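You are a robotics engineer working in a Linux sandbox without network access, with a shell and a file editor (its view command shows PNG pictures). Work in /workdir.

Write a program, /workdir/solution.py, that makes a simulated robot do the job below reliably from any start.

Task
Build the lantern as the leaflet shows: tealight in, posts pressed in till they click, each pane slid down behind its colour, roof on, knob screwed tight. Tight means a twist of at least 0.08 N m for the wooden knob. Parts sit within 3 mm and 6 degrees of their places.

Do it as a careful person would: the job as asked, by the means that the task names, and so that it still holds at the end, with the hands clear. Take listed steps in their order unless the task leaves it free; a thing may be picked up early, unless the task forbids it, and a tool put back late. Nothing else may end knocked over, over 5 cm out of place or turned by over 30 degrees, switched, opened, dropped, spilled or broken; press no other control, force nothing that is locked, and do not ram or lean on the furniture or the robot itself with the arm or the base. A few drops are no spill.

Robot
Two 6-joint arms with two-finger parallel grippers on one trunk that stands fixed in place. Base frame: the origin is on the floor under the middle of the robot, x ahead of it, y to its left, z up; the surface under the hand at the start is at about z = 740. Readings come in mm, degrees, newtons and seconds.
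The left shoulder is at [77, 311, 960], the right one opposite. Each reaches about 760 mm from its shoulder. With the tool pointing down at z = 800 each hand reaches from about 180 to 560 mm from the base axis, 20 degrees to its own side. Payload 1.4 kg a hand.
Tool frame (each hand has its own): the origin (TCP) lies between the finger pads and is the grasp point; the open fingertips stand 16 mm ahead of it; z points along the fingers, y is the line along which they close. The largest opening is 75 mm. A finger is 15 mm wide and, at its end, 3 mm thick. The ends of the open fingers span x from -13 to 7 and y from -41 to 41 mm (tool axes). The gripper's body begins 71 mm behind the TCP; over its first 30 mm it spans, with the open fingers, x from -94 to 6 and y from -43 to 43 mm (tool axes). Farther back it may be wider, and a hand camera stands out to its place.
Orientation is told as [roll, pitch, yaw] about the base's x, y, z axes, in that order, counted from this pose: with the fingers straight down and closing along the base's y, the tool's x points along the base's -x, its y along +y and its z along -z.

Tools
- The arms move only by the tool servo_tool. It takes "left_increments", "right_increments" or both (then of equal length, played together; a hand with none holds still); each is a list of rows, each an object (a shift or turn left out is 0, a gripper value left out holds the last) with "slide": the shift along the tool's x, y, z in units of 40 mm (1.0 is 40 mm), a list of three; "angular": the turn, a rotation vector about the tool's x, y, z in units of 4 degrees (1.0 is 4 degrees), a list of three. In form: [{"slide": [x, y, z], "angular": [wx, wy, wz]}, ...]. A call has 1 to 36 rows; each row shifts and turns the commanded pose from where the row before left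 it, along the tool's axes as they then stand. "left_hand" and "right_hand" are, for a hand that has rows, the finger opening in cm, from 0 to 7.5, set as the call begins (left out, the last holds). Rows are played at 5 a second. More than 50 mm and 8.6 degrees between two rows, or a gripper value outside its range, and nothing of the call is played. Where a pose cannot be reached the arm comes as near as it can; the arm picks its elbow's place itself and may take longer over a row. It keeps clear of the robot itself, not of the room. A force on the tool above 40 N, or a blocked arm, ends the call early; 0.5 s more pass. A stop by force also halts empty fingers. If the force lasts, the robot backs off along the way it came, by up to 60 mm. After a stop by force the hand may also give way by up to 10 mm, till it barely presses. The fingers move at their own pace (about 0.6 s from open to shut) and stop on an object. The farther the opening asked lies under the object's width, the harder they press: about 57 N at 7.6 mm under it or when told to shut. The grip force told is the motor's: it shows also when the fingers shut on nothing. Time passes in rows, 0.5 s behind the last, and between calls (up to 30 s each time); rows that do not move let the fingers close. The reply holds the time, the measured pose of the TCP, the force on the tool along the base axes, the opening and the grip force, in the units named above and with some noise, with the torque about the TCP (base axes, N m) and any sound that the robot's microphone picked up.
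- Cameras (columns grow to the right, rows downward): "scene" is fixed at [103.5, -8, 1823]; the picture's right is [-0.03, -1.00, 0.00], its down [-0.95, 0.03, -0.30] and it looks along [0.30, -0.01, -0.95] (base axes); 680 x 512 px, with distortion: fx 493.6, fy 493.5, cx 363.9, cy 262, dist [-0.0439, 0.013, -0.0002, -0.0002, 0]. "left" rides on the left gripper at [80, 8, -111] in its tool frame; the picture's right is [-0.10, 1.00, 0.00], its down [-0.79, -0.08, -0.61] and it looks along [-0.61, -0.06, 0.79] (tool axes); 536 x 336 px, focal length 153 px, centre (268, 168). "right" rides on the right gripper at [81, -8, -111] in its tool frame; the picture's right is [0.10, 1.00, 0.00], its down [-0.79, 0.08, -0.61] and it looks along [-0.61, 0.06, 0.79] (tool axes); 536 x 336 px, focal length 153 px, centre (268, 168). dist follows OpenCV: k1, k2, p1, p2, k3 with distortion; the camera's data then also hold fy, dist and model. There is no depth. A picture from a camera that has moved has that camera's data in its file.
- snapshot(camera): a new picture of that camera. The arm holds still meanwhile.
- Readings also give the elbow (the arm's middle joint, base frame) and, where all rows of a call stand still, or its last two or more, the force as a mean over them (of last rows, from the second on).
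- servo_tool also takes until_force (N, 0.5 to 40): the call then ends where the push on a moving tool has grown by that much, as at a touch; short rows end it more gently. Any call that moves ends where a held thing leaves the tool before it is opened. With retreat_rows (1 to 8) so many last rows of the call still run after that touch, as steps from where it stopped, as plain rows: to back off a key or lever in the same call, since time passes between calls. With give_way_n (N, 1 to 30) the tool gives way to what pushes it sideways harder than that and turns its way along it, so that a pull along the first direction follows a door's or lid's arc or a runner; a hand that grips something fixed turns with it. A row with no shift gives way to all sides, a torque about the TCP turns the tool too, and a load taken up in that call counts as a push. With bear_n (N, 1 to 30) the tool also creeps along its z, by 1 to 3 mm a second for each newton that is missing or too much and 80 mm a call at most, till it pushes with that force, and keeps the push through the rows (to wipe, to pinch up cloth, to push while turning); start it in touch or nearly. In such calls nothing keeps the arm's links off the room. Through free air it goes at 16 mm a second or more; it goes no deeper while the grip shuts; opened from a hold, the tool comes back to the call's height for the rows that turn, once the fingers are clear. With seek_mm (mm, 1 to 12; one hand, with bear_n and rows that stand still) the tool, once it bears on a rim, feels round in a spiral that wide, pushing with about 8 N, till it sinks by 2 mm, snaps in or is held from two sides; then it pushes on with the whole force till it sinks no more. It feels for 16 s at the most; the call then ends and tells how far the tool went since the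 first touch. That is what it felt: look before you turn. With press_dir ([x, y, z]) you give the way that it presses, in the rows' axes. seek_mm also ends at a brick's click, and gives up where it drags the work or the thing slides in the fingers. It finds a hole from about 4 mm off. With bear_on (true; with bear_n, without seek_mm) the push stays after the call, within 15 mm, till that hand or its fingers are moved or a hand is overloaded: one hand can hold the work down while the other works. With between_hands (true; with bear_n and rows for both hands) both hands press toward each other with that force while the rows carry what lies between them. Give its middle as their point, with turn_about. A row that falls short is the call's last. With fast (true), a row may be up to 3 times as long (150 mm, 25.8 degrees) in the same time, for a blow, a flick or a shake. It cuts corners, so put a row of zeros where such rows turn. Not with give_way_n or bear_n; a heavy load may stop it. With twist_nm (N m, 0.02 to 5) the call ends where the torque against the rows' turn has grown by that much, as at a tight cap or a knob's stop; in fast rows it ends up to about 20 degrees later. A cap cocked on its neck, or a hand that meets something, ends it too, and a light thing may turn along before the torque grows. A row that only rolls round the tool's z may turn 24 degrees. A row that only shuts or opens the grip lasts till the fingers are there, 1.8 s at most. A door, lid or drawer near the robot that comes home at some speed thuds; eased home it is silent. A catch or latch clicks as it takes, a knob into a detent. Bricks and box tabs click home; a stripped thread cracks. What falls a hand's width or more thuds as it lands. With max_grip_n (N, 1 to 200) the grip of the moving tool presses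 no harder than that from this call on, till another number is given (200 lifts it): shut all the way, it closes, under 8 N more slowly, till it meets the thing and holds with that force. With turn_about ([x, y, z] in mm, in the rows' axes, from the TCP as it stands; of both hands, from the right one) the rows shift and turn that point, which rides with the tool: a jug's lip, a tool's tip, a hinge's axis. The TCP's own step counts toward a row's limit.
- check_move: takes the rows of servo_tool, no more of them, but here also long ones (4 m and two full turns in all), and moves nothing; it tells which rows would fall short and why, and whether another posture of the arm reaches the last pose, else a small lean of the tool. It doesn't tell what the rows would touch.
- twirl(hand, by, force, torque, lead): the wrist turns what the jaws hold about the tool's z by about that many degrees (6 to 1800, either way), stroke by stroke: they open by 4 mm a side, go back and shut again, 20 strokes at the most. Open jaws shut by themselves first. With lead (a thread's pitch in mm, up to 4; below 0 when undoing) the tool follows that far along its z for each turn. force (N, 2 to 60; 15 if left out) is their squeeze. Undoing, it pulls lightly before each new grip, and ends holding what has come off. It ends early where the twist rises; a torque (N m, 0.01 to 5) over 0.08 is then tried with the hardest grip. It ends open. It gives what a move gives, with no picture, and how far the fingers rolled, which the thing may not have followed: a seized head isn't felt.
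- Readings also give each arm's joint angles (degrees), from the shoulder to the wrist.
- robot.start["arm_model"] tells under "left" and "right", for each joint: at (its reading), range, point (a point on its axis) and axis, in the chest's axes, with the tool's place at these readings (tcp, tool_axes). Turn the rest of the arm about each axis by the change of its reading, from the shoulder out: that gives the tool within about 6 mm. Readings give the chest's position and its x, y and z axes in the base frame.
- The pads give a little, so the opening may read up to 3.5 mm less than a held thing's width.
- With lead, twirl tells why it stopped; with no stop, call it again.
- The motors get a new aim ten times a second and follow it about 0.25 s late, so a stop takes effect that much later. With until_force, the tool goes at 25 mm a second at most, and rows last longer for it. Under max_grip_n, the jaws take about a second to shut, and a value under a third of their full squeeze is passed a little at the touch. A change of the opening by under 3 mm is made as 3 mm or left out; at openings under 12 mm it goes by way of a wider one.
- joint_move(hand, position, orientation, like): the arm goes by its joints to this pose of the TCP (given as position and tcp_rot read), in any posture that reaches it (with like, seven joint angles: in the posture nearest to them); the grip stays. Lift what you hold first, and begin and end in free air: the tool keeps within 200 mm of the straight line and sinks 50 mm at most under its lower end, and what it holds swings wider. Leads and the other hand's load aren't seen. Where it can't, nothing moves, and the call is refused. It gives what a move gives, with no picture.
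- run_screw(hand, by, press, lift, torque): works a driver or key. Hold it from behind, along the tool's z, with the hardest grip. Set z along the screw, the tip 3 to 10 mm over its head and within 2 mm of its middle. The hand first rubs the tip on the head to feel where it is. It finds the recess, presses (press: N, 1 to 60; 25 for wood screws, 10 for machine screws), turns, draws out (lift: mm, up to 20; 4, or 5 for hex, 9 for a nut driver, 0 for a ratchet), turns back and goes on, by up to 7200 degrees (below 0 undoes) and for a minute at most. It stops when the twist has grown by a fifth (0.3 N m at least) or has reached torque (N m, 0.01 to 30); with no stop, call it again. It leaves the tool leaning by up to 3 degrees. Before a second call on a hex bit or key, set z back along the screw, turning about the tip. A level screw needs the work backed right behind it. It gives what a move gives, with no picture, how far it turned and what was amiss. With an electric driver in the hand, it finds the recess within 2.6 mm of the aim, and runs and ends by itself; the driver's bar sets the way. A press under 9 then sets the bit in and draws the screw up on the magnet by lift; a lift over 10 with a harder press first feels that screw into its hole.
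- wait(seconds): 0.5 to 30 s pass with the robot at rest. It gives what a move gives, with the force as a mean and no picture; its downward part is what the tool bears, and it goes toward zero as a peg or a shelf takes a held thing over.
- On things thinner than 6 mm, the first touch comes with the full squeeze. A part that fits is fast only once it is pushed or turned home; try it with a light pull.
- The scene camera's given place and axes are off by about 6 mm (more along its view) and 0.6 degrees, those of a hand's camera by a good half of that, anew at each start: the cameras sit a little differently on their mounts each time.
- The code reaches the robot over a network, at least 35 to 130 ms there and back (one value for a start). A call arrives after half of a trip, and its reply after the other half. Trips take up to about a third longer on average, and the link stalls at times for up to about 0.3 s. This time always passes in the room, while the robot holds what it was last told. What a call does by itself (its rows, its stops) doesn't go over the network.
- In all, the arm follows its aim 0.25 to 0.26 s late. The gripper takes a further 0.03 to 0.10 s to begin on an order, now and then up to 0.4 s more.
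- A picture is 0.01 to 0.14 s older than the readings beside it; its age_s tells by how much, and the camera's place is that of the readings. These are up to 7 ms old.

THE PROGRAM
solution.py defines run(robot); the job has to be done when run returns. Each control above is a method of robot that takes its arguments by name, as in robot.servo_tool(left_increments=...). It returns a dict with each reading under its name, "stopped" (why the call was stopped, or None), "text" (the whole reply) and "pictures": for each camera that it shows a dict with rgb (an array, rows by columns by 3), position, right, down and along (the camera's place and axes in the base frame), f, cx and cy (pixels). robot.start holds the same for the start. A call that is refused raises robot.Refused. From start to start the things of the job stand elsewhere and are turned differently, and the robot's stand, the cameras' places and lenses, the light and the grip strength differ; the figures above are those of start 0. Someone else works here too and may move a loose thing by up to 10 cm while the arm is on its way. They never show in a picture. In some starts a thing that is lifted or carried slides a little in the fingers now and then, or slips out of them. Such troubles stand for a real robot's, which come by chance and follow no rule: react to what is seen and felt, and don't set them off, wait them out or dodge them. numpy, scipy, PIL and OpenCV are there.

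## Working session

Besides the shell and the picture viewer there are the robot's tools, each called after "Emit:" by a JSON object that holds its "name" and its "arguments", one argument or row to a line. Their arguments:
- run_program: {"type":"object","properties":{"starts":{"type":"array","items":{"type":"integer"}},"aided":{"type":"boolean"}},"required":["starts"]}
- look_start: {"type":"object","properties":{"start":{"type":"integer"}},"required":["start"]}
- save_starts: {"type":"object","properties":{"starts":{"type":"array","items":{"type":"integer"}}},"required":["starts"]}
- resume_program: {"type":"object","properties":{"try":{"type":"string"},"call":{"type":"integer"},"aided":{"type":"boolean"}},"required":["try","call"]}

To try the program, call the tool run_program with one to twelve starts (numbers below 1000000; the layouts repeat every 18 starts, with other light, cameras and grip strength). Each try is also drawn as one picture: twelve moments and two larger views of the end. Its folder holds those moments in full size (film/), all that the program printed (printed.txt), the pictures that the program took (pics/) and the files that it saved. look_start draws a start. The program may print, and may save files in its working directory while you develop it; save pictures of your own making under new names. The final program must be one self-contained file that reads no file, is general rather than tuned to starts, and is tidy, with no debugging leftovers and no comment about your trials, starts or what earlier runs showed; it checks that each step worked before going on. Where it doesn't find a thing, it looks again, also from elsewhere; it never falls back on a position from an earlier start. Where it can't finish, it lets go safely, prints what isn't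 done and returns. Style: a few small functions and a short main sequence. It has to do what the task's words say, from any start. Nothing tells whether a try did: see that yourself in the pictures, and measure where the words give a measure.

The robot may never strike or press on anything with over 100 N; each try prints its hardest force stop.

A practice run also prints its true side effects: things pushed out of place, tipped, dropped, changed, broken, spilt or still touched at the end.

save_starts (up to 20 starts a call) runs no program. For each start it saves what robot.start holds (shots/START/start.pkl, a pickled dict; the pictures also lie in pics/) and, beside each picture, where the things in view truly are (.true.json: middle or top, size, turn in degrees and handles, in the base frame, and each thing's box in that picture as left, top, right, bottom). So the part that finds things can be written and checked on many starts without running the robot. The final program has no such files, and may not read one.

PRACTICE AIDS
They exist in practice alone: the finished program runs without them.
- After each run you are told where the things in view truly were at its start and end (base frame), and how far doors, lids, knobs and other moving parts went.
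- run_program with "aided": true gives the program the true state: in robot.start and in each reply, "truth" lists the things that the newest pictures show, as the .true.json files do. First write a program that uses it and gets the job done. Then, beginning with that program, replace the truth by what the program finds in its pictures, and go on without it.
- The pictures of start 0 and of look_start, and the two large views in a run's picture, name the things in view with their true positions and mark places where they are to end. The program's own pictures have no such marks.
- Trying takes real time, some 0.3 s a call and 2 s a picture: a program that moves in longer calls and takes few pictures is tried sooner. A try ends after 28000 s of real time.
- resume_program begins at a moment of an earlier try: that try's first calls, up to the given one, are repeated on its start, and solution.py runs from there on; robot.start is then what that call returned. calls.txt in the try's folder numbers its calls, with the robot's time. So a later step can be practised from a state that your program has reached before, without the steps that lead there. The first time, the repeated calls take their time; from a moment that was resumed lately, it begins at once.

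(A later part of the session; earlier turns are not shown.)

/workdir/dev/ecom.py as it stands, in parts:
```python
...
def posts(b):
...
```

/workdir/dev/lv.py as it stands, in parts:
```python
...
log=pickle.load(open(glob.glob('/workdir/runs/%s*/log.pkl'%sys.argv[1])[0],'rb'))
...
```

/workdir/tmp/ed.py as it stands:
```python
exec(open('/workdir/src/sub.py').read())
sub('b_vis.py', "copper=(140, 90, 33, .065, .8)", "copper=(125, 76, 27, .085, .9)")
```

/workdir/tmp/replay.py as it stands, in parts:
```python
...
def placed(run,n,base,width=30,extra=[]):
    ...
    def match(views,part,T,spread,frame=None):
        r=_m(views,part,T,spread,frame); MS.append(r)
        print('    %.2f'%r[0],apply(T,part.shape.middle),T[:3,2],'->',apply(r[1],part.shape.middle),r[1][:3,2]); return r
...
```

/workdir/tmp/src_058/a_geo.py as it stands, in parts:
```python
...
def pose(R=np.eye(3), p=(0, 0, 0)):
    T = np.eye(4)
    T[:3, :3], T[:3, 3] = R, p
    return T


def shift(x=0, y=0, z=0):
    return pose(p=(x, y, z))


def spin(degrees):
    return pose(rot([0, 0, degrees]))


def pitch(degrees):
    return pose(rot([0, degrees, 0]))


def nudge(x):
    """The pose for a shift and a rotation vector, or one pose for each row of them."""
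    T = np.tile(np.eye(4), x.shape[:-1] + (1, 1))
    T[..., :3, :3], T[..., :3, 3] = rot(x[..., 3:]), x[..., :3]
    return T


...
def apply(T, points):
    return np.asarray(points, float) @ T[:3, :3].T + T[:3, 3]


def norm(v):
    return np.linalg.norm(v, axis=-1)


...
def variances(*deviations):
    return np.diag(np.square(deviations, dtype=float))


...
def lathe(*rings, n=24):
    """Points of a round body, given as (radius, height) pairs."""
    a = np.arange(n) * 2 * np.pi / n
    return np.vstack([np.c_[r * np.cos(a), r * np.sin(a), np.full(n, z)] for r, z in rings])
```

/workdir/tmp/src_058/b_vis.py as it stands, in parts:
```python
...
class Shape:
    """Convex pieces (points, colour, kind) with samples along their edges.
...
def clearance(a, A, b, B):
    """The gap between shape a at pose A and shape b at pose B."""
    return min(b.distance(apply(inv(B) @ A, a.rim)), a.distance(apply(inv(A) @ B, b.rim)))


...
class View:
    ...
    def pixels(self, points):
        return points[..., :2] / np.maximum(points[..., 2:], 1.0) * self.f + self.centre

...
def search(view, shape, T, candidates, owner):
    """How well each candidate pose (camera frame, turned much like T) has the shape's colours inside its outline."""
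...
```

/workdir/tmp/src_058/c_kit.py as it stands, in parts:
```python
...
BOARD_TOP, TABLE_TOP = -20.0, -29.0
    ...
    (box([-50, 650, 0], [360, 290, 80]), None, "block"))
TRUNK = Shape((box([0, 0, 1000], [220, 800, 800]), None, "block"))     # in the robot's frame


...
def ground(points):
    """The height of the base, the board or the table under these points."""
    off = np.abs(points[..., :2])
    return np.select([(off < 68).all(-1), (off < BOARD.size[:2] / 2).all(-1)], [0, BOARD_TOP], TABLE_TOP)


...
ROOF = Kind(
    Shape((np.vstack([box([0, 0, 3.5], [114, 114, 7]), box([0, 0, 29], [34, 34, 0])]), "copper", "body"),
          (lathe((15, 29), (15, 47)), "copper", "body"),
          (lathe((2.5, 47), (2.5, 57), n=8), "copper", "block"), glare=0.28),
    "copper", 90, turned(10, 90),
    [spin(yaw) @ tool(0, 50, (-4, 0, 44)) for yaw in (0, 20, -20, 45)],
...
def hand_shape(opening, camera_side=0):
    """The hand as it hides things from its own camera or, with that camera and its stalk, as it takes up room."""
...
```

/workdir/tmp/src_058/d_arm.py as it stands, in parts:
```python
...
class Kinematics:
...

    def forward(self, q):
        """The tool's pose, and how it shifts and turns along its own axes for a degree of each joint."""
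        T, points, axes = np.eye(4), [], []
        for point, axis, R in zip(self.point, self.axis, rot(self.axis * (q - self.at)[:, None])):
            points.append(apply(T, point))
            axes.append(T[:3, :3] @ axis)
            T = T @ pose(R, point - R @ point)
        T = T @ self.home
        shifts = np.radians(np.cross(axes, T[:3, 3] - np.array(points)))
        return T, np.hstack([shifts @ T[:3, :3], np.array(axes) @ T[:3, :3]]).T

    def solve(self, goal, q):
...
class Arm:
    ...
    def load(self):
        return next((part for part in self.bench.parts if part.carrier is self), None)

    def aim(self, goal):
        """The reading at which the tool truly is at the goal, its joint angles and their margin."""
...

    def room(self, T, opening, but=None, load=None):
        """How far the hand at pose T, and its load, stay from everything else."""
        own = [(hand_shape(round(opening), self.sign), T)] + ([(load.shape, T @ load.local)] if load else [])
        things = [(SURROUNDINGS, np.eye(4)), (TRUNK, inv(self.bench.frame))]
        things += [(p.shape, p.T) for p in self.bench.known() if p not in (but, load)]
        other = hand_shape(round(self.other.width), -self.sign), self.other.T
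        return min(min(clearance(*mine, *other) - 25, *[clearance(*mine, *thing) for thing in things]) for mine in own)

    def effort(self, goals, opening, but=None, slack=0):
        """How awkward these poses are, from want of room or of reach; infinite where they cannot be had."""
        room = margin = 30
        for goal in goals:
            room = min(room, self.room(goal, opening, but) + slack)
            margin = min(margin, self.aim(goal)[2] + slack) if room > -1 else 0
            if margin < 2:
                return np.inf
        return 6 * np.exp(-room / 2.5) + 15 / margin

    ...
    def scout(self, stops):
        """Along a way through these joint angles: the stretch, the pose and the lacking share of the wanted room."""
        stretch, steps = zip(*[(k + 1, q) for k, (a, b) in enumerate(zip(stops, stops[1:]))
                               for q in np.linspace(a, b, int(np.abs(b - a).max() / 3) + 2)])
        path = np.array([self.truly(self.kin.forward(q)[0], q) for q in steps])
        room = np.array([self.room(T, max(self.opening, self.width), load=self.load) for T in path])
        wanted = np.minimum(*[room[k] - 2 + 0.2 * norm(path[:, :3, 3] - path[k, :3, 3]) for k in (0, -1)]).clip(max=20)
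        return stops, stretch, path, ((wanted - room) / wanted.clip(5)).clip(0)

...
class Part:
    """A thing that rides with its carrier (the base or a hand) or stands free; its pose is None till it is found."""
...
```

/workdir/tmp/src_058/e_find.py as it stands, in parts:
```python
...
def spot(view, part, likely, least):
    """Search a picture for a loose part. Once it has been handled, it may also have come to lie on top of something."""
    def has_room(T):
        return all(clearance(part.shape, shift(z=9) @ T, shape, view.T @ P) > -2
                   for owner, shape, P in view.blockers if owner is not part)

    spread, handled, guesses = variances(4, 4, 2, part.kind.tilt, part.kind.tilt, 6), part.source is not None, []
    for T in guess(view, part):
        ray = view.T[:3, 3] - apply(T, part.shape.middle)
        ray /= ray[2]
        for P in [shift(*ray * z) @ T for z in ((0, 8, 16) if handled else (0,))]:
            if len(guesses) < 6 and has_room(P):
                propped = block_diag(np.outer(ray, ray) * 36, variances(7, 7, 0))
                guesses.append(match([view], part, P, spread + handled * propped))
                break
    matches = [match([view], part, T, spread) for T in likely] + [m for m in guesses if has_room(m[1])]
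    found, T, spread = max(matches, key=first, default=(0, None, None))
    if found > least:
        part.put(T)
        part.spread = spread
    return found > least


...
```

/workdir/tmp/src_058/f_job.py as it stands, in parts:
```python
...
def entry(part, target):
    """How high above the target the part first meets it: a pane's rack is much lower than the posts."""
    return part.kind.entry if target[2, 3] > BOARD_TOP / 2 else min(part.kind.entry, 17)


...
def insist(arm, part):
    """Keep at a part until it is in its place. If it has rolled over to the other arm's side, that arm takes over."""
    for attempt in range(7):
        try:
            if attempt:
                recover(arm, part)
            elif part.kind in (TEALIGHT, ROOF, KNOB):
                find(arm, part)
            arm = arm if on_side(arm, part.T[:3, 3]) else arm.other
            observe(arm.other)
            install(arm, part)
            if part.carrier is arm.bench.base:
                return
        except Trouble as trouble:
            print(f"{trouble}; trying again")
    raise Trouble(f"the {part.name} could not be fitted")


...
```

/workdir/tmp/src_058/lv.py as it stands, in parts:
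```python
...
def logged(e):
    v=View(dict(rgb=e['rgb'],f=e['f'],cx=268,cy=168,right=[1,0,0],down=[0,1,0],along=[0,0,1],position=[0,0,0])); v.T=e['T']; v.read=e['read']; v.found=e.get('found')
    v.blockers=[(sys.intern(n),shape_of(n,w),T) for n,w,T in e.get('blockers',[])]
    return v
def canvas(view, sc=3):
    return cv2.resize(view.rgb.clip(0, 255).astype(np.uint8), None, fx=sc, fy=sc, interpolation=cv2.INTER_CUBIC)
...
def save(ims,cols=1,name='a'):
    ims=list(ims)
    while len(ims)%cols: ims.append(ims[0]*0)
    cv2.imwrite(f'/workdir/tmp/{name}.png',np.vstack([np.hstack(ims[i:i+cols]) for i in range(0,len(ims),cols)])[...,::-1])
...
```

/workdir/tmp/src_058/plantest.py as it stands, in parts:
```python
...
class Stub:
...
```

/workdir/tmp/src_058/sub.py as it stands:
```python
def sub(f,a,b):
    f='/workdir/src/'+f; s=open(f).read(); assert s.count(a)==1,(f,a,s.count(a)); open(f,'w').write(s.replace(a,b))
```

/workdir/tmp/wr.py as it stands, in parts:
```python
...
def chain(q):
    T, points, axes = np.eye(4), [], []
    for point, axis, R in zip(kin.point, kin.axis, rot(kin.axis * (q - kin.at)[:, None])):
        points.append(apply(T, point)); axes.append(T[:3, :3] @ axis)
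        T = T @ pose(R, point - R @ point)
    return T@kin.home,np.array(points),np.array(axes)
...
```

```bash
cd /workdir; for d in runs/05[3-8]_start* runs/060_start*; do n=${d##*start}; if grep -q "plan knob inf" $d/printed.txt; then echo $d layout $((n%18)) $(grep -c "plan knob" $d/printed.txt); fi; done; sed -n '/===== knob/,/SCREW\|stroke/p' runs/060_start217/printed.txt | cut -c1-190 | head -70
```

```text
runs/054_start203 layout 5 6
runs/056_start114 layout 6 7
runs/056_start117 layout 9 4
runs/056_start118 layout 10 7
runs/056_start120 layout 12 6
runs/056_start200 layout 2 7
runs/056_start55 layout 1 3
runs/057_start125 layout 17 2
runs/057_start127 layout 1 2
runs/057_start55 layout 1 3
runs/058_start129 layout 3 2
runs/058_start135 layout 9 2
runs/058_start138 layout 12 2
runs/060_start217 layout 1 2
[421 469s] ===== knob 10
[421 469s]     swing lack 0.37 2 [  6.1  22.  177.4]
[422 471s]     swing l [  6.5  21.  217.1] yaw 1 lean 50 lag [ 0.3 -1.  -0.2]
[423 474s]     swing l [-39.3 340.  119.9] yaw 0 lean 11 lag [ 1.1 -0.6  0.9]
[424 474s]     look l 114 0.77 jump [-0.3  1.6 -0.2 -0.1  0.1 -0.2] base [ 0.5 -0.4 -0. ]
[424 474s]    spot knob 114 True [  26.1  401.1   -7.3  112.3   26.9 -112.2] [73.3 84.9 85.5 74.1 71.9 70. ]
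[425 476s]     swing l [ 17.6 390.9  35. ] yaw 0 lean 10 lag [-1.4  1.   0.4]
[426 476s]     look l 115 0.87 jump [ 0.3 -0.6  1.3  0.1  0.1  0.1] base [ 0.3 -0.3  0.1]
[426 476s]    spot knob 115 True [  26.7  401.2   -7.6  112.3   26.  -113.3] [82.4 62.1 60.1 83.3 86.1 58.7 81.7]
[426 476s]   plan knob inf  cpu 32
[427 487s]     swing l [ 12.4 393.1  42.2] yaw 26 lean -0 lag [ 0.6 -0.8  1.8]
[428 487s]     look l 116 0.96 jump [-0.3 -1.5  0.4  0.1 -0.2  0.1] base [ 0.3 -0.3  0.1]
[428 487s]      confirm knob [116] 0.87 (0.87 0.85) moved [-0.2  0.2 -0.3 -0.  -0.3  0.6] | est [ 11.4 394.   -7.8] true [ 11. 393.  -7.] tilt 90
[430 488s]     look l 117 0.98 jump [ 0.2 -0.   0.5  0.1 -0.1  0. ] base [ 0.3 -0.3  0.1]
[430 488s]      confirm knob [117] 0.86 (0.86 0.87) moved [ 0.2  0.1 -0.  -0.1 -0.2  0.4] | est [ 11.6 394.1  -7.9] true [ 11. 393.  -7.] tilt 90
[432 490s]     look l 118 0.98 jump [-0.2  0.2  0.1 -0.  -0.   0. ] base [ 0.3 -0.3  0.1]
[432 490s]      confirm knob [118] 0.80 (0.80 0.81) moved [-0.   0.1 -0.2  0.1 -0.   0.3] | est [ 11.6 394.2  -8. ] true [ 11. 393.  -7.] tilt 90
[434 492s]     settled [-0.4  0.2 -0.3] [0.1 0.1 0.1] lag [-0.2 -0.4  1.7]
[435 494s]     fingers l 0 -> 25.2 25.6
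[437 495s]     look l 119 0.95 jump [ 0.   0.6  0.5  0.  -0.1 -0.1] base [ 0.3 -0.3  0.1]
[437 495s]      watch knob [119] 0.87 (0.87 0.85) moved [-1.  -0.1 -0.4  0.  -0.2  0. ] | est [ 11.1 394.2  25.4] true [ 10. 393.  27.] tilt 90
[438 500s]     swing l [-56.5 199.3  40.9] yaw -105 lean 0 lag [-1.8 -1.2  0.3]
[439 500s]     look l 120 0.84 jump [ 1.9 -1.4  0.3 -0.3 -0.3 -0.3] base [-0.3 -0.5  0.3]
[439 500s]      watch knob [120] 0.77 (0.77 0.77) moved [-0.2 -0.1  0.1  0.   0.   0. ] | est [-57.1 200.9  29. ] true [-55. 200.  30.] tilt 90
[441 502s]     look l 121 0.81 jump [ 0.5  0.4 -0.5 -0.2  0.1 -0.1] base [-0.5 -0.2  0.4]
[441 502s]      watch knob [121] 0.76 (0.76 0.76) moved [-0.  -0.1  0.1  0.   0.  -0. ] | est [-54.3 199.2   4.2] true [-53. 198.   5.] tilt 90
[443 504s]     settled [-0.3  0.1  0.4] [0.1 0.1 0.1] lag [-0.6 -1.1  1. ]
[444 505s]       sink [0.1 0.9 6.1] [ 0.1  0.1 -0.1] lag [-0.4 -0.3  1.3] limit 5.9 F [ 0.6 -0.1  1.3] [ 0.2 -0.  -0.3] 
[445 506s]       sink [-0.1  0.7  2.5] [ 0.2  0.2 -0.2] lag [-0.5  0.1  1.2] limit 5.9 F [-4.1  1.7  1.2] [ 0.4  0.1 -0.1] 
[446 507s]       sink [-0.3 -0.2 -1.4] [ 0.1 -0.2 -0.2] lag [-0.8 -0.3  0.7] limit 5.9 F [ 2.2 -0.6  2.6] [0.1 0.1 0.1] 
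[447 508s]       sink [-0.   0.6 -1.8] [ 0.2 -0.2 -0.1] lag [-0.8  0.2  3.8] limit 5.9 F [ 2.4 -1.   7.1] [-0.   0.3  0.1] 
[448 509s]       sink [ 0.1  1.1 -3.6] [ 0.3  0.3 -0.2] lag [-0.5  1.1  5.6] limit 5.9 F [-4.4  0.  13.3] [0.4 0.5 0.2] 
[449 510s]       sink [ 0.2  1.5 -6. ] [0.4 0.  0.3] lag [-0.5  2.2  6.7] limit 5.9 F [-2.5 -1.6 13.8] [ 0.4  0.8 -0.1] 
[451 513s]     fingers l 39 -> 39.1 0.0
[455 521s]     swing l [-105.9  200.7  126.3] yaw -0 lean 10 lag [-0.6 -1.   0. ]
[456 521s]     look l 122 0.79 jump [-0.4 -0.6  0.5  0.   0.1  0.2] base [ 0.7  0.9 -0. ]
[456 521s]    spot knob 122 True [-57.  183.   -7.5 -58.   76.1  57.7] [81.2 81.1 56.9 81.2 51.6 53.4 79.2  1. ]
[457 523s]     swing l [-46.1 194.5  35.5] yaw -0 lean 10 lag [-1.4 -1.   1.2]
[458 523s]     look l 123 0.75 jump [-1.   0.1  0.3 -0.   0.  -0.1] base [ 1.   1.1 -0. ]
[458 523s]    spot knob 123 True [-57.1 183.   -7.5 -58.   76.7  57.1] [87.9 85.5 44.9 50.6 85.8 37.5 87.9]
[458 523s]   plan knob 4.7 yaw 74 lean -31 -> yaw 30 lean 60 cpu 43
[459 526s]     fingers r 75 -> 75.1 0.1
[459 526s]     swing lack 0.65 2 [-58.1 191.7  25.6]
[460 528s]     swing l [-56.9 191.9  65. ] yaw 26 lean -3 lag [ 1.   0.2 -0.7]
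[461 531s]     swing l [-53.8 197.1  34.1] yaw 74 lean -30 lag [-0.8  0.5 -0.2]
[462 531s]     look l 124 0.71 jump [-0.3 -1.2  0.5  0.1 -0.6  0.2] base [0.6 0.7 0.2]
[462 531s]      confirm knob [124] 0.84 (0.84 0.84) moved [-0.1 -0.1  0.1  0.6 -0.2  0.4] | est [-52.6 199.1  -7.6] true [-53. 198.  -7.] tilt 90
[464 532s]     look l 125 0.69 jump [-0.1  0.2  0.3  0.1 -0.   0. ] base [0.3 0.4 0.1]
[464 532s]      confirm knob [125] 0.85 (0.85 0.85) moved [-0.1 -0.1 -0.2  0.1 -0.1  0. ] | est [-52.7 199.   -7.8] true [-53. 198.  -7.] tilt 90
[466 533s]     look l 126 0.71 jump [-0.5  0.1 -0.2  0.2 -0.  -0.1] base [0.  0.2 0. ]
[466 533s]      confirm knob [126] 0.84 (0.84 0.84) moved [-0.4 -0.1 -0.1  0.1 -0.2 -0.1] | est [-53.1 198.9  -7.8] true [-53. 198.  -7.] tilt 90
[468 535s]     settled [-0.3  0.6  0.3] [-0.   0.1 -0.1] lag [-1.1 -0.3  1.6]
[469 538s]     fingers l 0 -> 24.8 26.8
[471 539s]     look l 127 0.70 jump [-0.1  0.3  0.5 -0.  -0.  -0. ] base [ 0.1  0.3 -0. ]
[471 539s]      watch knob [127] 0.74 (0.74 0.73) moved [-0.9 -0.  -0.8  0.  -0.3 -0. ] | est [-52.5 199.   27. ] true [-52. 198.  28.] tilt 90
[471 539s]     swing lack 1.01 2 [  4.8  61.9 118.8]
[471 539s]     swing lack 0.27 3 [  4.   78.3 136.4]
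[472 543s]     swing l [  4.2  60.7 198.3] yaw 36 lean 38 lag [-0.7 -1.2 -0.4]
[473 544s]     swing l [ -5.8  -2.3 195.2] yaw 30 lean 59 lag [-0.9  0.2 -2. ]
[474 544s]     look l 128 0.98 jump [ 0.3  0.2 -0.2 -0.1  0.2  0.3] base [ 0.1  0.3 -0. ]
[475 544s]     look r 129 0.80 jump [ 0.  -0.1 -0.   0.  -0.   0. ] base [ 0.5 -0.1 -0. ]
[475 544s]      watch knob [128, 129] 0.75 (0.75 0.75) moved [ 0.1 -0.  -0.2  0.   0.  -0. ] | est [ -2.    0.1 197.6] true [ -3.  -1. 198.] tilt 1
[477 546s]     look l 130 0.97 jump [-0.2 -0.1  0.1 -0.   0.   0. ] base [ 0.5 -0.1 -0. ]
[478 546s]     look r 131 0.85 jump [ 0.  -0.1  0.   0.   0.   0. ] base [ 0.7  0.3 -0. ]
[478 546s]      watch knob [130, 131] 0.75 (0.75 0.75) moved [ 0.2 -0.  -0.2  0.   0.  -0. ] | est [ -1.1  -1.2 175. ] true [ -2.  -2. 176.] tilt 1
[481 550s]     settled [ 0.3 -0.7  1.3] [ 0.1 -0.1 -0.1] lag [-0.6 -1.6  1.7]
[482 550s]       sink [-0.9  0.2  7. ] [ 0.3  0.2 -0. ] lag [-1.6 -1.2  1.9] limit 5.9 F [0.2 0.3 1.6] [0.1 0.3 0.2] 
[483 552s]       sink [-0.5  0.9  2.6] [0.2 0.1 0.1] lag [-1.8 -0.5  1. ] limit 5.9 F [-0.5  0.4  2. ] [-0.   0.3  0.3] 
[484 552s]       sink [ 1.1  0.9 -0.3] [ 0.2 -0.4  0.1] lag [-0.7  0.1  1.5] limit 5.9 F [ 2.5 -4.9  4. ] [ 0.  -0.1  0.2] 
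[485 554s]       sink [ 1.4  1.4 -1. ] [ 0.5 -0.8  0.2] lag [0.3 1.1 4.2] limit 5.9 F [ 0.2 -5.9  6.9] [-0.1 -0.9  0.1] 
```

```bash
cd /workdir; cat tmp/flip.py; echo ------; cat tmp/lying.py; echo -----; cat tmp/respot.py; cat src/sub.py
```

```text
import sys,re,time; runs=sys.argv[1:]; sys.argv=['x']
exec(open('/workdir/src/lv.py').read())
ims=[]
for d in sorted(sum([glob.glob('/workdir/runs/%s*'%r) for r in runs],[])):
    L=pickle.load(open(d+'/log.pkl','rb')); n=0
    for l in open(d+'/printed.txt'):
        m=re.search(r'spot post (\d+) True \[(.*?)\]',l)
        if m:
            i=int(m[1]); e=L[i]; v=logged(e); T=nudge(np.array(m[2].split(),float))
            if abs(T[2,2])>.5: continue
            dist=norm(v.T[:3,3]-apply(T,[0,0,46]))
            if dist>225 or n>=4: continue
            n+=1
            v.blockers=[b for b in v.blockers if not (b[0]=='post' and abs((v.T@b[2])[2,2])<.5)]
            p=Part('post',POST.shape,None,POST); sp=variances(4,4,4,3,3,3)
            a=match([v],p,T,sp); b=match([v],p,T@shift(z=92)@pitch(180),sp)
            tr=[t for t in e['truth'] if 'post' in t['name'] and t['tilt']>45]
            print(d[-7:],i,'%.2f %.2f'%(a[0],b[0]),'axis yaw %.0f'%np.degrees(np.arctan2(T[1,2],T[0,2])),[(t['yaw'],t['tilt']) for t in tr])
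            im=canvas(v,4); c=((v.pixels(apply(inv(v.T)@T,[[0,0,46]]))[0]+.5)*4).astype(int)
            u=((v.pixels(apply(inv(v.T)@T,[[0,0,-20]]))[0]+.5)*4).astype(int); cv2.circle(im,tuple(map(int,u)),5,(255,0,255),-1)
            im=np.pad(im,((200,200),(200,200),(0,0)))[c[1]:c[1]+400,c[0]:c[0]+400].copy()
            cv2.putText(im,'%s %d %.2f %.2f'%(d[-2:],i,a[0],b[0]),(5,20),0,.7,(255,255,0),2); ims.append(im)
ims=ims[:16]; ims+=[np.zeros_like(ims[0])]*(-len(ims)%4)
cv2.imwrite('/workdir/tmp/a.png',np.vstack([np.hstack(ims[k:k+4]) for k in range(0,len(ims),4)])[...,::-1])
------
import sys; sys.argv=['x']
exec(open('/workdir/src/plantest.py').read())
b=setup(1); arm=b.left
for a in b.left,b.right: a.swing(a.aim(tool(10*a.sign,30,(-70,200*a.sign,190)))[1])
observe(b.right)
b.parts[0].put(b.parts[0].home,b.base)
p=b.parts[1]
for place in ((-60,100),(10,110),(-150,100),(-130,-20),(0,-95),(110,120),(130,0),(-60,340)):
    out=[]
    for att in p.kind.rests[::3]:
        T=resting(p,att,np.array([*place,0])); p.put(T)
        if min(clearance(p.shape,shift(z=1)@T,q.shape,q.T) for q in b.known() if q is not p)<-2: out.append('  -  '); continue
        e=plan(arm,p,T,p.home)[0]
        tk=min(best_turn(arm,p,T,g,taking(p))[0] for g in p.kind.grips)
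        out.append('%4.1f/%4.1f'%(e,tk))
    print(place,out,flush=True)
-----
import sys,re,time; runs=sys.argv[1:]; sys.argv=['x']
exec(open('/workdir/src/lv.py').read())
m0=match; got=[]
def match(*a): r=m0(*a); got.append(r[0]); return r
S={}
for d in sorted(sum([glob.glob('/workdir/runs/%s*'%r) for r in runs],[])):
    L=pickle.load(open(d+'/log.pkl','rb'))
    for l in open(d+'/printed.txt'):
        m=re.search(r'spot (.*?) (\d+) (True|False) (\[.*?\]|None)',l)
        if m:
            name,i=m[1],int(m[2]); e=L[i]; v=logged(e); k=kind_of(name)
            if name!="roof": continue
            close=any(b[0]==name for b in v.blockers)
            v.blockers=[b for b in v.blockers if b[0]!=name]; got.clear()
            p=Part(name,k.shape,None,k); t=time.time(); r=spot(v,p,[],.4)
            tr=[t for t in e['truth'] if name.split()[0] in t['name']]
            b0=[np.array(t['centre'])-[57,-160,29] for t in L[8]['truth']+L[9]['truth']+L[10]['truth'] if t['name']=='blue glass pane'][0]
            err=norm(apply(p.T,k.shape.middle)+b0-tr[0]['centre']) if r and tr else 99
            S.setdefault((name,'close' if close else 'far','good' if err<12 else 'bad'),[]).append('%.0f'%(100*max(got,default=0))+('' if err<12 else '(%s:%d)'%(d[-11:].replace('_start','/'),i)))
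for k in sorted(S): print(k,' '.join(sorted(S[k])))
def sub(f,a,b):
    f='/workdir/src/'+f; s=open(f).read(); assert s.count(a)==1,(f,a,s.count(a)); open(f,'w').write(s.replace(a,b))
```

```bash
cd /workdir; cat > tmp/flip2.py <<'E'
import sys,re,time; sys.argv=['x']
exec(open('/workdir/src/lv.py').read())
ENDS = Shape((box([0, 0, 5], [16, 16, 10]), "brass", "body"), (box([0, 0, 95], [16, 16, 10]), "brass", "body"),
             (box([0, 0, -4], [10, 10, 8]), "brass", "body"), (box([0, 0, 50], [16, 16, 100]), None, "block"), plain=True, step=1.5)
def ends(v,p,T):
    return fit(lambda x:[(v,ENDS,inv(v.T)@T@shift(z=x[0]),p)],variances(1),np.zeros(1),(1.5,1.5))[2]
rows=[]
for d in sorted(glob.glob('/workdir/runs/0[4-6]*')):
    txt=open(d+'/printed.txt').read()
    if not glob.glob(d+'/log.pkl') or 'spot post' not in txt: continue
    L=pickle.load(open(d+'/log.pkl','rb')); n=0
    for l in txt.split('\n'):
        m=re.search(r'spot post (\d+) True \[(.*?)\]',l)
        if m:
            i=int(m[1]); e=L[i]; v=logged(e); T=nudge(np.array(m[2].split(),float))
            if abs(T[2,2])>.5 or not e['truth']: continue
            dist=norm(v.T[:3,3]-apply(T,[0,0,46]))
            if dist>225 or n>=5: continue
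            n+=1
            v.blockers=[b for b in v.blockers if not (b[0]=='post' and abs((v.T@b[2])[2,2])<.5)]
            p=Part('post',POST.shape,None,POST); sp=variances(4,4,4,3,3,3)
            a=match([v],p,T,sp); b=match([v],p,T@shift(z=92)@pitch(180),sp)
            tr=[t for t in e['truth'] if 'post' in t['name'] and t['tilt']>45]
            print(d[-12:],i,'%.2f %.2f | %.2f %.2f'%(a[0],b[0],ends(v,p,a[1]),ends(v,p,b[1])),'axis yaw %.0f'%np.degrees(np.arctan2(T[1,2],T[0,2])),[(t['yaw'],t['tilt']) for t in tr],flush=True)
E
python tmp/flip2.py
```

```text
/044_start76 51 0.59 0.55 | 0.33 0.27 axis yaw 178 [(102.0, 67)]
/044_start76 54 0.55 0.46 | 0.46 0.31 axis yaw -171 [(102.0, 67)]
/044_start76 56 0.67 0.56 | 0.33 0.32 axis yaw -81 [(102.0, 67)]
/044_start76 58 0.56 0.48 | 0.39 0.34 axis yaw -79 [(102.0, 67)]
/044_start76 64 0.61 0.45 | 0.48 0.31 axis yaw -171 [(102.0, 67)]
/044_start77 47 0.71 0.68 | 0.56 0.47 axis yaw 22 [(-68.0, 90)]
/044_start77 55 0.84 0.78 | 0.65 0.41 axis yaw 58 [(-32.0, 90)]
/044_start77 57 0.84 0.76 | 0.56 0.44 axis yaw 58 [(-32.0, 90)]
/044_start77 59 0.85 0.77 | 0.62 0.42 axis yaw 58 [(-32.0, 90)]
/044_start77 61 0.85 0.78 | 0.67 0.44 axis yaw 57 [(-32.0, 90)]
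/044_start78 51 0.80 0.76 | 0.60 0.51 axis yaw -90 [(-167.0, 90)]
/044_start78 61 0.86 0.74 | 0.68 0.43 axis yaw 90 [(85.0, 90)]
/044_start78 63 0.82 0.76 | 0.66 0.48 axis yaw 90 [(85.0, 90)]
/044_start78 65 0.80 0.75 | 0.64 0.42 axis yaw 89 [(85.0, 90)]
/044_start78 67 0.78 0.77 | 0.55 0.51 axis yaw 90 [(85.0, 90)]
/044_start79 31 0.85 0.74 | 0.69 0.55 axis yaw 178 [(-91.0, 90)]
/044_start79 33 0.78 0.73 | 0.55 0.46 axis yaw 179 [(-91.0, 90)]
/044_start79 41 0.86 0.79 | 0.63 0.55 axis yaw 62 [(-30.0, 90)]
/044_start79 43 0.83 0.77 | 0.58 0.46 axis yaw -119 [(-30.0, 90)]
/044_start79 45 0.87 0.79 | 0.65 0.51 axis yaw -119 [(-30.0, 90)]
/044_start80 57 0.73 0.69 | 0.34 0.33 axis yaw -81 [(-164.0, 99)]
/044_start80 59 0.73 0.64 | 0.60 0.35 axis yaw -142 [(-164.0, 99)]
/044_start80 62 0.68 0.65 | 0.54 0.36 axis yaw -143 [(-164.0, 99)]
/044_start80 65 0.74 0.64 | 0.57 0.32 axis yaw -141 [(-164.0, 99)]
/044_start80 68 0.70 0.64 | 0.56 0.36 axis yaw -142 [(-164.0, 99)]
/044_start81 57 0.83 0.78 | 0.69 0.56 axis yaw 58 [(-29.0, 90)]
/044_start82 34 0.75 0.73 | 0.50 0.50 axis yaw 86 [(-61.0, 90)]
/044_start82 36 0.83 0.81 | 0.65 0.57 axis yaw -92 [(-61.0, 90)]
/044_start82 44 0.81 0.72 | 0.58 0.41 axis yaw 89 [(89.0, 90)]
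/044_start82 46 0.83 0.74 | 0.57 0.42 axis yaw 88 [(89.0, 90)]
/044_start82 48 0.79 0.68 | 0.51 0.39 axis yaw 88 [(89.0, 90)]
/044_start83 62 0.67 0.72 | 0.50 0.36 axis yaw -41 [(180.0, 108)]
/044_start83 67 0.65 0.63 | 0.53 0.40 axis yaw -56 [(180.0, 108)]
/044_start83 70 0.59 0.59 | 0.62 0.39 axis yaw -55 [(180.0, 108)]
/044_start83 72 0.72 0.59 | 0.69 0.46 axis yaw -54 [(180.0, 108)]
/044_start83 75 0.68 0.59 | 0.61 0.41 axis yaw -54 [(180.0, 108)]
/044_start84 44 0.86 0.82 | 0.68 0.59 axis yaw 95 [(-154.0, 90)]
/044_start84 46 0.81 0.76 | 0.49 0.37 axis yaw -92 [(-154.0, 90)]
/044_start84 49 0.82 0.78 | 0.69 0.55 axis yaw -88 [(-154.0, 90)]
/044_start84 57 0.82 0.74 | 0.64 0.49 axis yaw 89 [(91.0, 90)]
/044_start84 65 0.84 0.77 | 0.60 0.49 axis yaw 60 [(60.0, 90)]
/044_start85 51 0.79 0.65 | 0.61 0.42 axis yaw 6 [(0.0, 98)]
/044_start85 53 0.76 0.70 | 0.59 0.39 axis yaw 139 [(0.0, 98)]
/044_start85 61 0.69 0.64 | 0.54 0.37 axis yaw 88 [(90.0, 90)]
/044_start85 75 0.64 0.60 | 0.52 0.36 axis yaw 29 [(-172.0, 90)]
/044_start86 41 0.64 0.59 | 0.64 0.63 axis yaw -109 []
/044_start86 44 0.72 0.62 | 0.57 0.45 axis yaw 81 [(-9.0, 90)]
/044_start86 52 0.78 0.72 | 0.60 0.42 axis yaw 90 [(0.0, 90)]
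/044_start86 55 0.77 0.61 | 0.60 0.37 axis yaw 90 [(0.0, 90)]
/044_start86 58 0.76 0.70 | 0.53 0.51 axis yaw 91 [(0.0, 90)]
/044_start87 31 0.78 0.73 | 0.57 0.48 axis yaw -92 [(-168.0, 90)]
/044_start87 34 0.78 0.75 | 0.51 0.47 axis yaw 87 [(-168.0, 90)]
/044_start87 37 0.81 0.76 | 0.64 0.54 axis yaw -92 [(-168.0, 90)]
/044_start87 45 0.77 0.71 | 0.51 0.40 axis yaw 60 [(60.0, 90)]
/044_start87 47 0.80 0.74 | 0.55 0.42 axis yaw 59 [(60.0, 90)]
046_start100 51 0.73 0.69 | 0.39 0.48 axis yaw 175 [(87.0, 98)]
046_start100 59 0.85 0.78 | 0.57 0.43 axis yaw 90 [(0.0, 90)]
046_start100 62 0.84 0.79 | 0.61 0.48 axis yaw 90 [(0.0, 90)]
046_start100 65 0.85 0.76 | 0.57 0.45 axis yaw 90 [(0.0, 90)]
046_start100 68 0.84 0.79 | 0.58 0.56 axis yaw 90 [(0.0, 90)]
046_start101 38 0.67 0.71 | 0.38 0.52 axis yaw -8 [(-90.0, 90)]
046_start101 45 0.67 0.76 | 0.38 0.49 axis yaw -126 [(-33.0, 84)]
046_start101 85 0.64 0.61 | 0.38 0.38 axis yaw -124 [(-36.0, 90)]
046_start101 88 0.60 0.58 | 0.38 0.46 axis yaw -123 [(-36.0, 90)]
046_start101 91 0.68 0.62 | 0.40 0.36 axis yaw 53 [(-36.0, 90)]
046_start102 31 0.79 0.76 | 0.56 0.50 axis yaw 176 [(-93.0, 90)]
046_start102 39 0.85 0.78 | 0.65 0.46 axis yaw 90 [(-179.0, 90)]
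046_start102 42 0.81 0.78 | 0.61 0.47 axis yaw 91 [(-179.0, 90)]
046_start102 45 0.86 0.78 | 0.60 0.48 axis yaw 91 [(-179.0, 90)]
046_start102 48 0.80 0.80 | 0.54 0.58 axis yaw 92 [(-179.0, 90)]
046_start103 65 0.51 0.53 | 0.33 0.27 axis yaw -107 [(0.0, 114)]
046_start103 67 0.66 0.66 | 0.37 0.37 axis yaw 77 [(0.0, 114)]
046_start103 73 0.55 0.50 | 0.26 0.32 axis yaw 73 [(0.0, 114)]
046_start103 77 0.71 0.70 | 0.53 0.47 axis yaw 72 [(0.0, 114)]
046_start103 79 0.55 0.50 | 0.39 0.26 axis yaw -108 [(0.0, 114)]
046_start104 44 0.65 0.63 | 0.54 0.48 axis yaw -52 [(-141.0, 90)]
046_start104 52 0.73 0.68 | 0.53 0.42 axis yaw 59 [(-30.0, 90)]
046_start104 55 0.77 0.65 | 0.54 0.36 axis yaw 58 [(-30.0, 90)]
046_start104 58 0.77 0.63 | 0.58 0.38 axis yaw 57 [(-30.0, 90)]
046_start104 61 0.78 0.69 | 0.54 0.45 axis yaw 60 [(-30.0, 90)]
046_start105 43 0.54 0.64 | 0.22 0.30 axis yaw 104 [(90.0, 101), (-90.0, 71), (5.0, 90)]
046_start105 45 0.57 0.60 | 0.32 0.19 axis yaw 95 [(90.0, 101), (-90.0, 71), (5.0, 90)]
046_start105 51 0.59 0.63 | 0.31 0.38 axis yaw -80 [(90.0, 101), (-90.0, 73), (5.0, 90)]
046_start105 52 0.70 0.71 | 0.47 0.52 axis yaw 58 [(90.0, 101), (-90.0, 73), (5.0, 90)]
046_start106 61 0.59 0.59 | 0.13 0.12 axis yaw 20 [(-65.0, 111)]
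046_start106 75 0.78 0.74 | 0.58 0.40 axis yaw -80 [(-65.0, 111)]
046_start106 77 0.56 0.53 | 0.47 0.34 axis yaw -78 [(-65.0, 111)]
046_start106 79 0.64 0.53 | 0.55 0.54 axis yaw -78 [(-65.0, 111)]
046_start107 61 0.79 0.71 | 0.62 0.54 axis yaw -90 [(86.0, 90)]
046_start107 69 0.71 0.67 | 0.62 0.42 axis yaw 31 [(-164.0, 90)]
047_start100 58 0.73 0.82 | 0.47 0.57 axis yaw -179 [(-90.0, 90)]
047_start100 66 0.86 0.81 | 0.55 0.56 axis yaw 91 [(-179.0, 90)]
047_start100 106 0.82 0.76 | 0.60 0.53 axis yaw 91 [(-179.0, 90)]
047_start100 111 0.87 0.81 | 0.67 0.48 axis yaw -96 [(-97.0, 90)]
047_start102 31 0.72 0.60 | 0.58 0.54 axis yaw -58 [(-143.0, 90)]
047_start102 39 0.85 0.77 | 0.61 0.55 axis yaw 90 [(-179.0, 90)]
047_start102 44 0.85 0.74 | 0.75 0.52 axis yaw 122 [(31.0, 131)]
047_start102 47 0.82 0.77 | 0.66 0.46 axis yaw 134 [(-137.0, 90)]
047_start102 55 0.83 0.73 | 0.68 0.44 axis yaw 89 [(91.0, 90)]
047_start104 41 0.70 0.68 | 0.38 0.35 axis yaw 87 [(122.0, 90)]
047_start104 43 0.76 0.74 | 0.66 0.49 axis yaw -89 [(122.0, 90)]
047_start104 51 0.77 0.68 | 0.49 0.43 axis yaw 89 [(-171.0, 90)]
047_start108 31 0.80 0.71 | 0.68 0.46 axis yaw -180 [(-89.0, 90)]
047_start108 40 0.84 0.76 | 0.67 0.48 axis yaw -120 [(-29.0, 90)]
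047_start108 43 0.84 0.76 | 0.64 0.46 axis yaw -118 [(-29.0, 90)]
047_start108 45 0.85 0.79 | 0.61 0.45 axis yaw -118 [(-29.0, 90)]
047_start108 47 0.86 0.78 | 0.61 0.45 axis yaw -118 [(-29.0, 90)]
047_start109 60 0.71 0.43 | 0.45 0.32 axis yaw -1 [(-88.0, 90)]
047_start109 68 0.73 0.65 | 0.58 0.32 axis yaw 30 [(-60.0, 90)]
047_start110 36 0.77 0.79 | 0.74 0.63 axis yaw -114 [(-90.0, 90)]
047_start110 41 0.84 0.82 | 0.77 0.77 axis yaw 65 [(-90.0, 90)]
047_start110 44 0.79 0.79 | 0.77 0.75 axis yaw -114 [(-90.0, 90)]
047_start110 49 0.80 0.78 | 0.75 0.76 axis yaw -114 [(-90.0, 90)]
047_start110 54 0.78 0.80 | 0.57 0.63 axis yaw 176 [(-90.0, 90)]
047_start111 58 0.69 0.67 | 0.48 0.52 axis yaw 178 [(-91.0, 90)]
047_start111 66 0.81 0.76 | 0.57 0.44 axis yaw 89 [(-180.0, 90)]
047_start112 31 0.75 0.70 | 0.62 0.48 axis yaw -92 [(-145.0, 90)]
047_start112 39 0.76 0.76 | 0.40 0.51 axis yaw -119 [(60.0, 90)]
047_start112 79 0.81 0.76 | 0.56 0.43 axis yaw 60 [(61.0, 90)]
```

```bash
cd /workdir; cat > tmp/flip3.py <<'E'
import sys; sys.argv=['x']
exec(open('/workdir/tmp/replay.py').read())
ENDS = Shape((box([0, 0, 5], [16, 16, 10]), "brass", "body"), (box([0, 0, 95], [16, 16, 10]), "brass", "body"),
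             (box([0, 0, -4], [10, 10, 8]), "brass", "body"), (box([0, 0, 50], [16, 16, 100]), None, "block"), plain=True, step=1.5)
def ends(v,p,T):
    return fit(lambda x:[(v,ENDS,inv(v.T)@T@shift(z=x[0]),p)],variances(1),np.zeros(1),(1.5,1.5))[2]
ims=[]
for n in (233,235,328,335):
    v=placed('059_start216',n,[435,10,769],extra=[('roof',ROOF.shape,shift(-36,158,-20)@spin(8))])
    p=Part('post',POST.shape,None,POST); p.source=np.eye(4)
    spot(v,p,[],.3); T=p.T; print(n,apply(T,[0,0,46]),T[:3,2])
    for sp in (variances(4,4,4,3,3,3),variances(4,4,2,2,2,6)):
        a=match([v],p,T,sp); b=match([v],p,T@shift(z=92)@pitch(180),sp)
        print('   %.2f %.2f | %.2f %.2f'%(a[0],b[0],ends(v,p,a[1]),ends(v,p,b[1])),apply(a[1],[0,0,46]),apply(b[1],[0,0,46]))
    im=canvas(v,5); c=((v.pixels(apply(inv(v.T)@T,[[0,0,46]]))[0]+.5)*5).astype(int)
    u=((v.pixels(apply(inv(v.T)@T,[[0,0,-20]]))[0]+.5)*5).astype(int); cv2.circle(im,tuple(map(int,u)),5,(255,0,255),-1)
    ims.append(np.pad(im,((300,300),(300,300),(0,0)))[c[1]+100:c[1]+500,c[0]:c[0]+600].copy())
save(ims,2)
E
python tmp/flip3.py
```

```text
233 [-170.6  198.2  -22. ] [-0.5 -0.8  0.1]
   0.65 0.50 | 0.58 0.41 [-173.4  199.3  -23.2] [-173.9  199.4  -23.3]
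   0.61 0.55 | 0.56 0.30 [-173.8  199.7  -22.6] [-174.2  199.2  -22.5]
235 [ 77.2 260.4  -4.9] [-0.2 -1.   0.1]
   0.85 0.79 | 0.68 0.63 [ 77.8 260.3  -5.2] [ 77.9 260.1  -5.1]
   0.83 0.78 | 0.68 0.58 [ 77.6 260.4  -5.2] [ 77.7 260.1  -5.1]
328 [-170.8  196.9  -22.6] [-0.5 -0.9 -0. ]
   0.88 0.77 | 0.68 0.45 [-170.5  196.8  -23.2] [-171.2  196.1  -22.7]
   0.86 0.79 | 0.66 0.45 [-170.8  196.9  -22.7] [-171.3  196.2  -22.5]
335 [-168.4  189.1  -32.2] [0.5 0.9 0. ]
   0.85 0.81 | 0.69 0.55 [-167.7  188.5  -33.8] [-166.9  189.5  -34.2]
   0.86 0.79 | 0.66 0.54 [-168.2  188.7  -32.9] [-167.4  189.7  -33.3]
```

View /workdir/tmp/a.png

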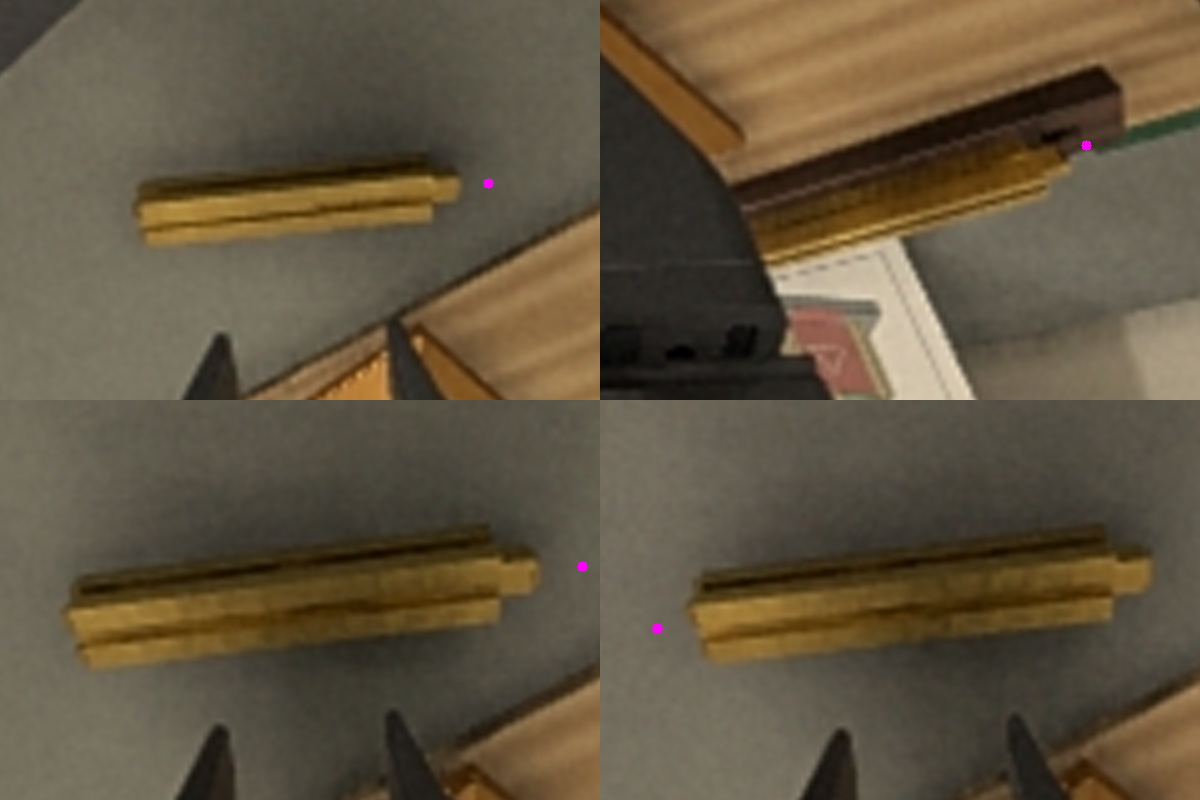

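```bash
cd /workdir; cat > tmp/e1.py <<'E'
exec(open('/workdir/src/sub.py').read())
sub('c_kit.py','''TRUNK = Shape((box([0, 0, 1000], [220, 800, 800]), None, "block"))     # in the robot's frame
''','''# The robot's own trunk and the platform that its arms stand on, in the robot's frame.
TRUNK = Shape((box([0, 0, 1000], [220, 800, 800]), None, "block"), (box([10, 0, 850], [300, 850, 60]), None, "block"))
MOTOR = Shape((lathe((34, -35), (34, 35), n=12), None, "block"), step=12)      # one of the wrist's two
''')
sub('d_arm.py','''    def forward(self, q):
        """The tool's pose, and how it shifts and turns along its own axes for a degree of each joint."""
        T, points, axes = np.eye(4), [], []
        for point, axis, R in zip(self.point, self.axis, rot(self.axis * (q - self.at)[:, None])):
            points.append(apply(T, point))
            axes.append(T[:3, :3] @ axis)
            T = T @ pose(R, point - R @ point)
        T = T @ self.home
        shifts = np.radians(np.cross(axes, T[:3, 3] - np.array(points)))
        return T, np.hstack([shifts @ T[:3, :3], np.array(axes) @ T[:3, :3]]).T
''','''    def chain(self, q):
        """The tool's pose, and each joint's point and axis in the tool's frame."""
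        T, points, axes = np.eye(4), [], []
        for point, axis, R in zip(self.point, self.axis, rot(self.axis * (q - self.at)[:, None])):
            points.append(apply(T, point))
            axes.append(T[:3, :3] @ axis)
            T = T @ pose(R, point - R @ point)
        T = T @ self.home
        return T, apply(inv(T), points), np.array(axes) @ T[:3, :3]

    def forward(self, q):
        """The tool's pose, and how it shifts and turns along its own axes for a degree of each joint."""
        T, points, axes = self.chain(q)
        return T, np.hstack([np.radians(np.cross(points, axes)), axes]).T

    def motors(self, q):
        """The poses of the wrist's two motors in the tool's frame. The second one stands out to a side."""
        _, points, (*_, a, b, _) = self.chain(q)
        b = b * np.sign(b @ (points[4] - points[5]))
        return [pose(np.c_[b, np.cross(a, b), a], points[3]), pose(np.c_[a, np.cross(b, a), b], points[4] + 24 * b)]
''')
sub('d_arm.py','''    def room(self, T, opening, but=None, load=None):
        """How far the hand at pose T, and its load, stay from everything else."""
        own = [(hand_shape(round(opening), self.sign), T)] + ([(load.shape, T @ load.local)] if load else [])
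''','''    def room(self, T, q, opening, but=None, load=None):
        """How far the hand at pose T, its wrist at joint angles q and its load stay from everything else."""
        own = [(hand_shape(round(opening), self.sign), T)] + [(MOTOR, T @ P) for P in self.kin.motors(q)]
        own += [(load.shape, T @ load.local)] if load else []
''')
sub('d_arm.py','''            room = min(room, self.room(goal, opening, but) + slack)
            margin = min(margin, self.aim(goal)[2] + slack) if room > -1 else 0
            if margin < 2:
                return np.inf
''','''            _, q, spare = self.aim(goal)
            margin = min(margin, spare + slack)
            if margin < 2 or (room := min(room, self.room(goal, q, opening, but) + slack)) <= -1:
                return np.inf
''')
sub('d_arm.py','''        room = np.array([self.room(T, max(self.opening, self.width), load=self.load) for T in path])
''','''        room = np.array([self.room(T, q, max(self.opening, self.width), load=self.load) for T, q in zip(path, steps)])
''')
sub('e_find.py','''    def has_room(T):
        return all(clearance(part.shape, shift(z=9) @ T, shape, view.T @ P) > -2
''','''    def has_room(T, lift):
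        return all(clearance(part.shape, shift(z=lift) @ T, shape, view.T @ P) > -2
''')
sub('e_find.py','has_room(P):','has_room(P, 9):')
sub('e_find.py','''    matches = [match([view], part, T, spread) for T in likely] + [m for m in guesses if has_room(m[1])]
''','''    matches = [match([view], part, T, spread) for T in likely]
    matches += [m for m in guesses if has_room(m[1], 4 if handled else 9)]
''')
sub('f_job.py','''    """How high above the target the part first meets it: a pane's rack is much lower than the posts."""
    return part.kind.entry if target[2, 3] > BOARD_TOP / 2 else min(part.kind.entry, 17)
''','''    """How high above the target the part may first meet it: on the lantern, in a pane's rack or on bare ground."""
    return part.kind.entry if target[2, 3] > BOARD_TOP / 2 else 17 if part.is_pane else 9
''')
sub('f_job.py','for attempt in range(7):','for attempt in range(12):')
E
python tmp/e1.py; cd src; awk 'length>120{print FILENAME": "FNR}' [a-g]_*.py; grep -n "\.room(" *.py ../tmp/x_*.py
cat > ../tmp/chk.py <<'E'
import sys; sys.argv=['x']
exec(open('/workdir/src/plantest.py').read())
old={}; exec(''.join(open(f).read() for f in sorted(glob.glob('/workdir/tmp/src_058/[a-g]_*.py'))),old)
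s=Stub(1).start
for side in 'left','right':
    k,o=Kinematics(s,side),old['Kinematics'](s,side); q=np.array([35.1, 41.1, 106.7, 39.2, 133.8, -76.5])
    print(np.abs(k.forward(q)[1]-o.forward(q)[1]).max(), [ (k.forward(q)[0]@P)[:3,2:].T for P in k.motors(q)], [np.linalg.det(P) for P in k.motors(q)])
k=Kinematics(s,'left'); print([clearance(MOTOR,shift(3,-3)@k.forward(q)[0]@P,ROOF.shape,shift(486,9,863)) for P in k.motors(q)], len(MOTOR.rim))
E
python ../tmp/chk.py; nproc
```

```text
d_arm.py:161:            if margin < 2 or (room := min(room, self.room(goal, q, opening, but) + slack)) <= -1:
d_arm.py:203:        room = np.array([self.room(T, q, max(self.opening, self.width), load=self.load) for T, q in zip(path, steps)])
3.552713678800501e-15 [array([[  0.6,   0.8,   0. ],
       [366.9,  84.4, 983.8]]), array([[  0.8,  -0.6,  -0.1],
       [411.1,  53.4, 902.5]])] [np.float64(0.9999999959998024), np.float64(0.9999999959998025)]
1.7763568394002505e-15 [array([[ -0.6,   0.8,   0. ],
       [366.9, -84.4, 983.8]]), array([[  0.8,   0.6,  -0.1],
       [411.1, -53.4, 902.7]])] [np.float64(0.999999996), np.float64(0.9999999959999999)]
[60.0, np.float64(-6.7676910870751215)] 84
2
```

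```bash
cd /workdir; ls shots | tr '\n' ' '; sed -e "s#exec(open('/workdir/src/lv.py').read())#exec(open('/workdir/src/lv.py').read().replace('/workdir/src/\[a-g\]','/workdir/tmp/src_058/[a-g]'))#" src/plantest.py > tmp/old_plantest.py; head -4 tmp/old_plantest.py; export OMP_NUM_THREADS=1; (timeout 550 python src/plantest.py all 0 1 3 7 9 12 17 > tmp/p1.txt 2>&1 &) ; timeout 550 python tmp/old_plantest.py all 0 1 3 7 9 12 17 > tmp/p2.txt 2>&1; sleep 60; sed -i 's/\[[0-9] legs[^]]*\]//g' tmp/p1.txt tmp/p2.txt; diff tmp/p2.txt tmp/p1.txt | cut -c1-170
```

```text
0 1 10 11 12 13 14 15 16 17 2 3 4 5 6 7 8 9 """Plans (no physics) for the saved layouts."""
import sys, json, time
exec(open('/workdir/src/lv.py').read().replace('/workdir/src/[a-g]','/workdir/tmp/src_058/[a-g]'))
class Stub:
3c3
<   File "/workdir/tmp/old_plantest.py", line 58, in <module>
---
>   File "/workdir/src/plantest.py", line 58, in <module>
6,8c6,8
<   File "<string>", line 1377, in build
<   File "<string>", line 924, in observe
<   File "/workdir/tmp/old_plantest.py", line 16, in fingers
---
>   File "<string>", line 1391, in build
>   File "<string>", line 938, in observe
>   File "/workdir/src/plantest.py", line 16, in fingers
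```

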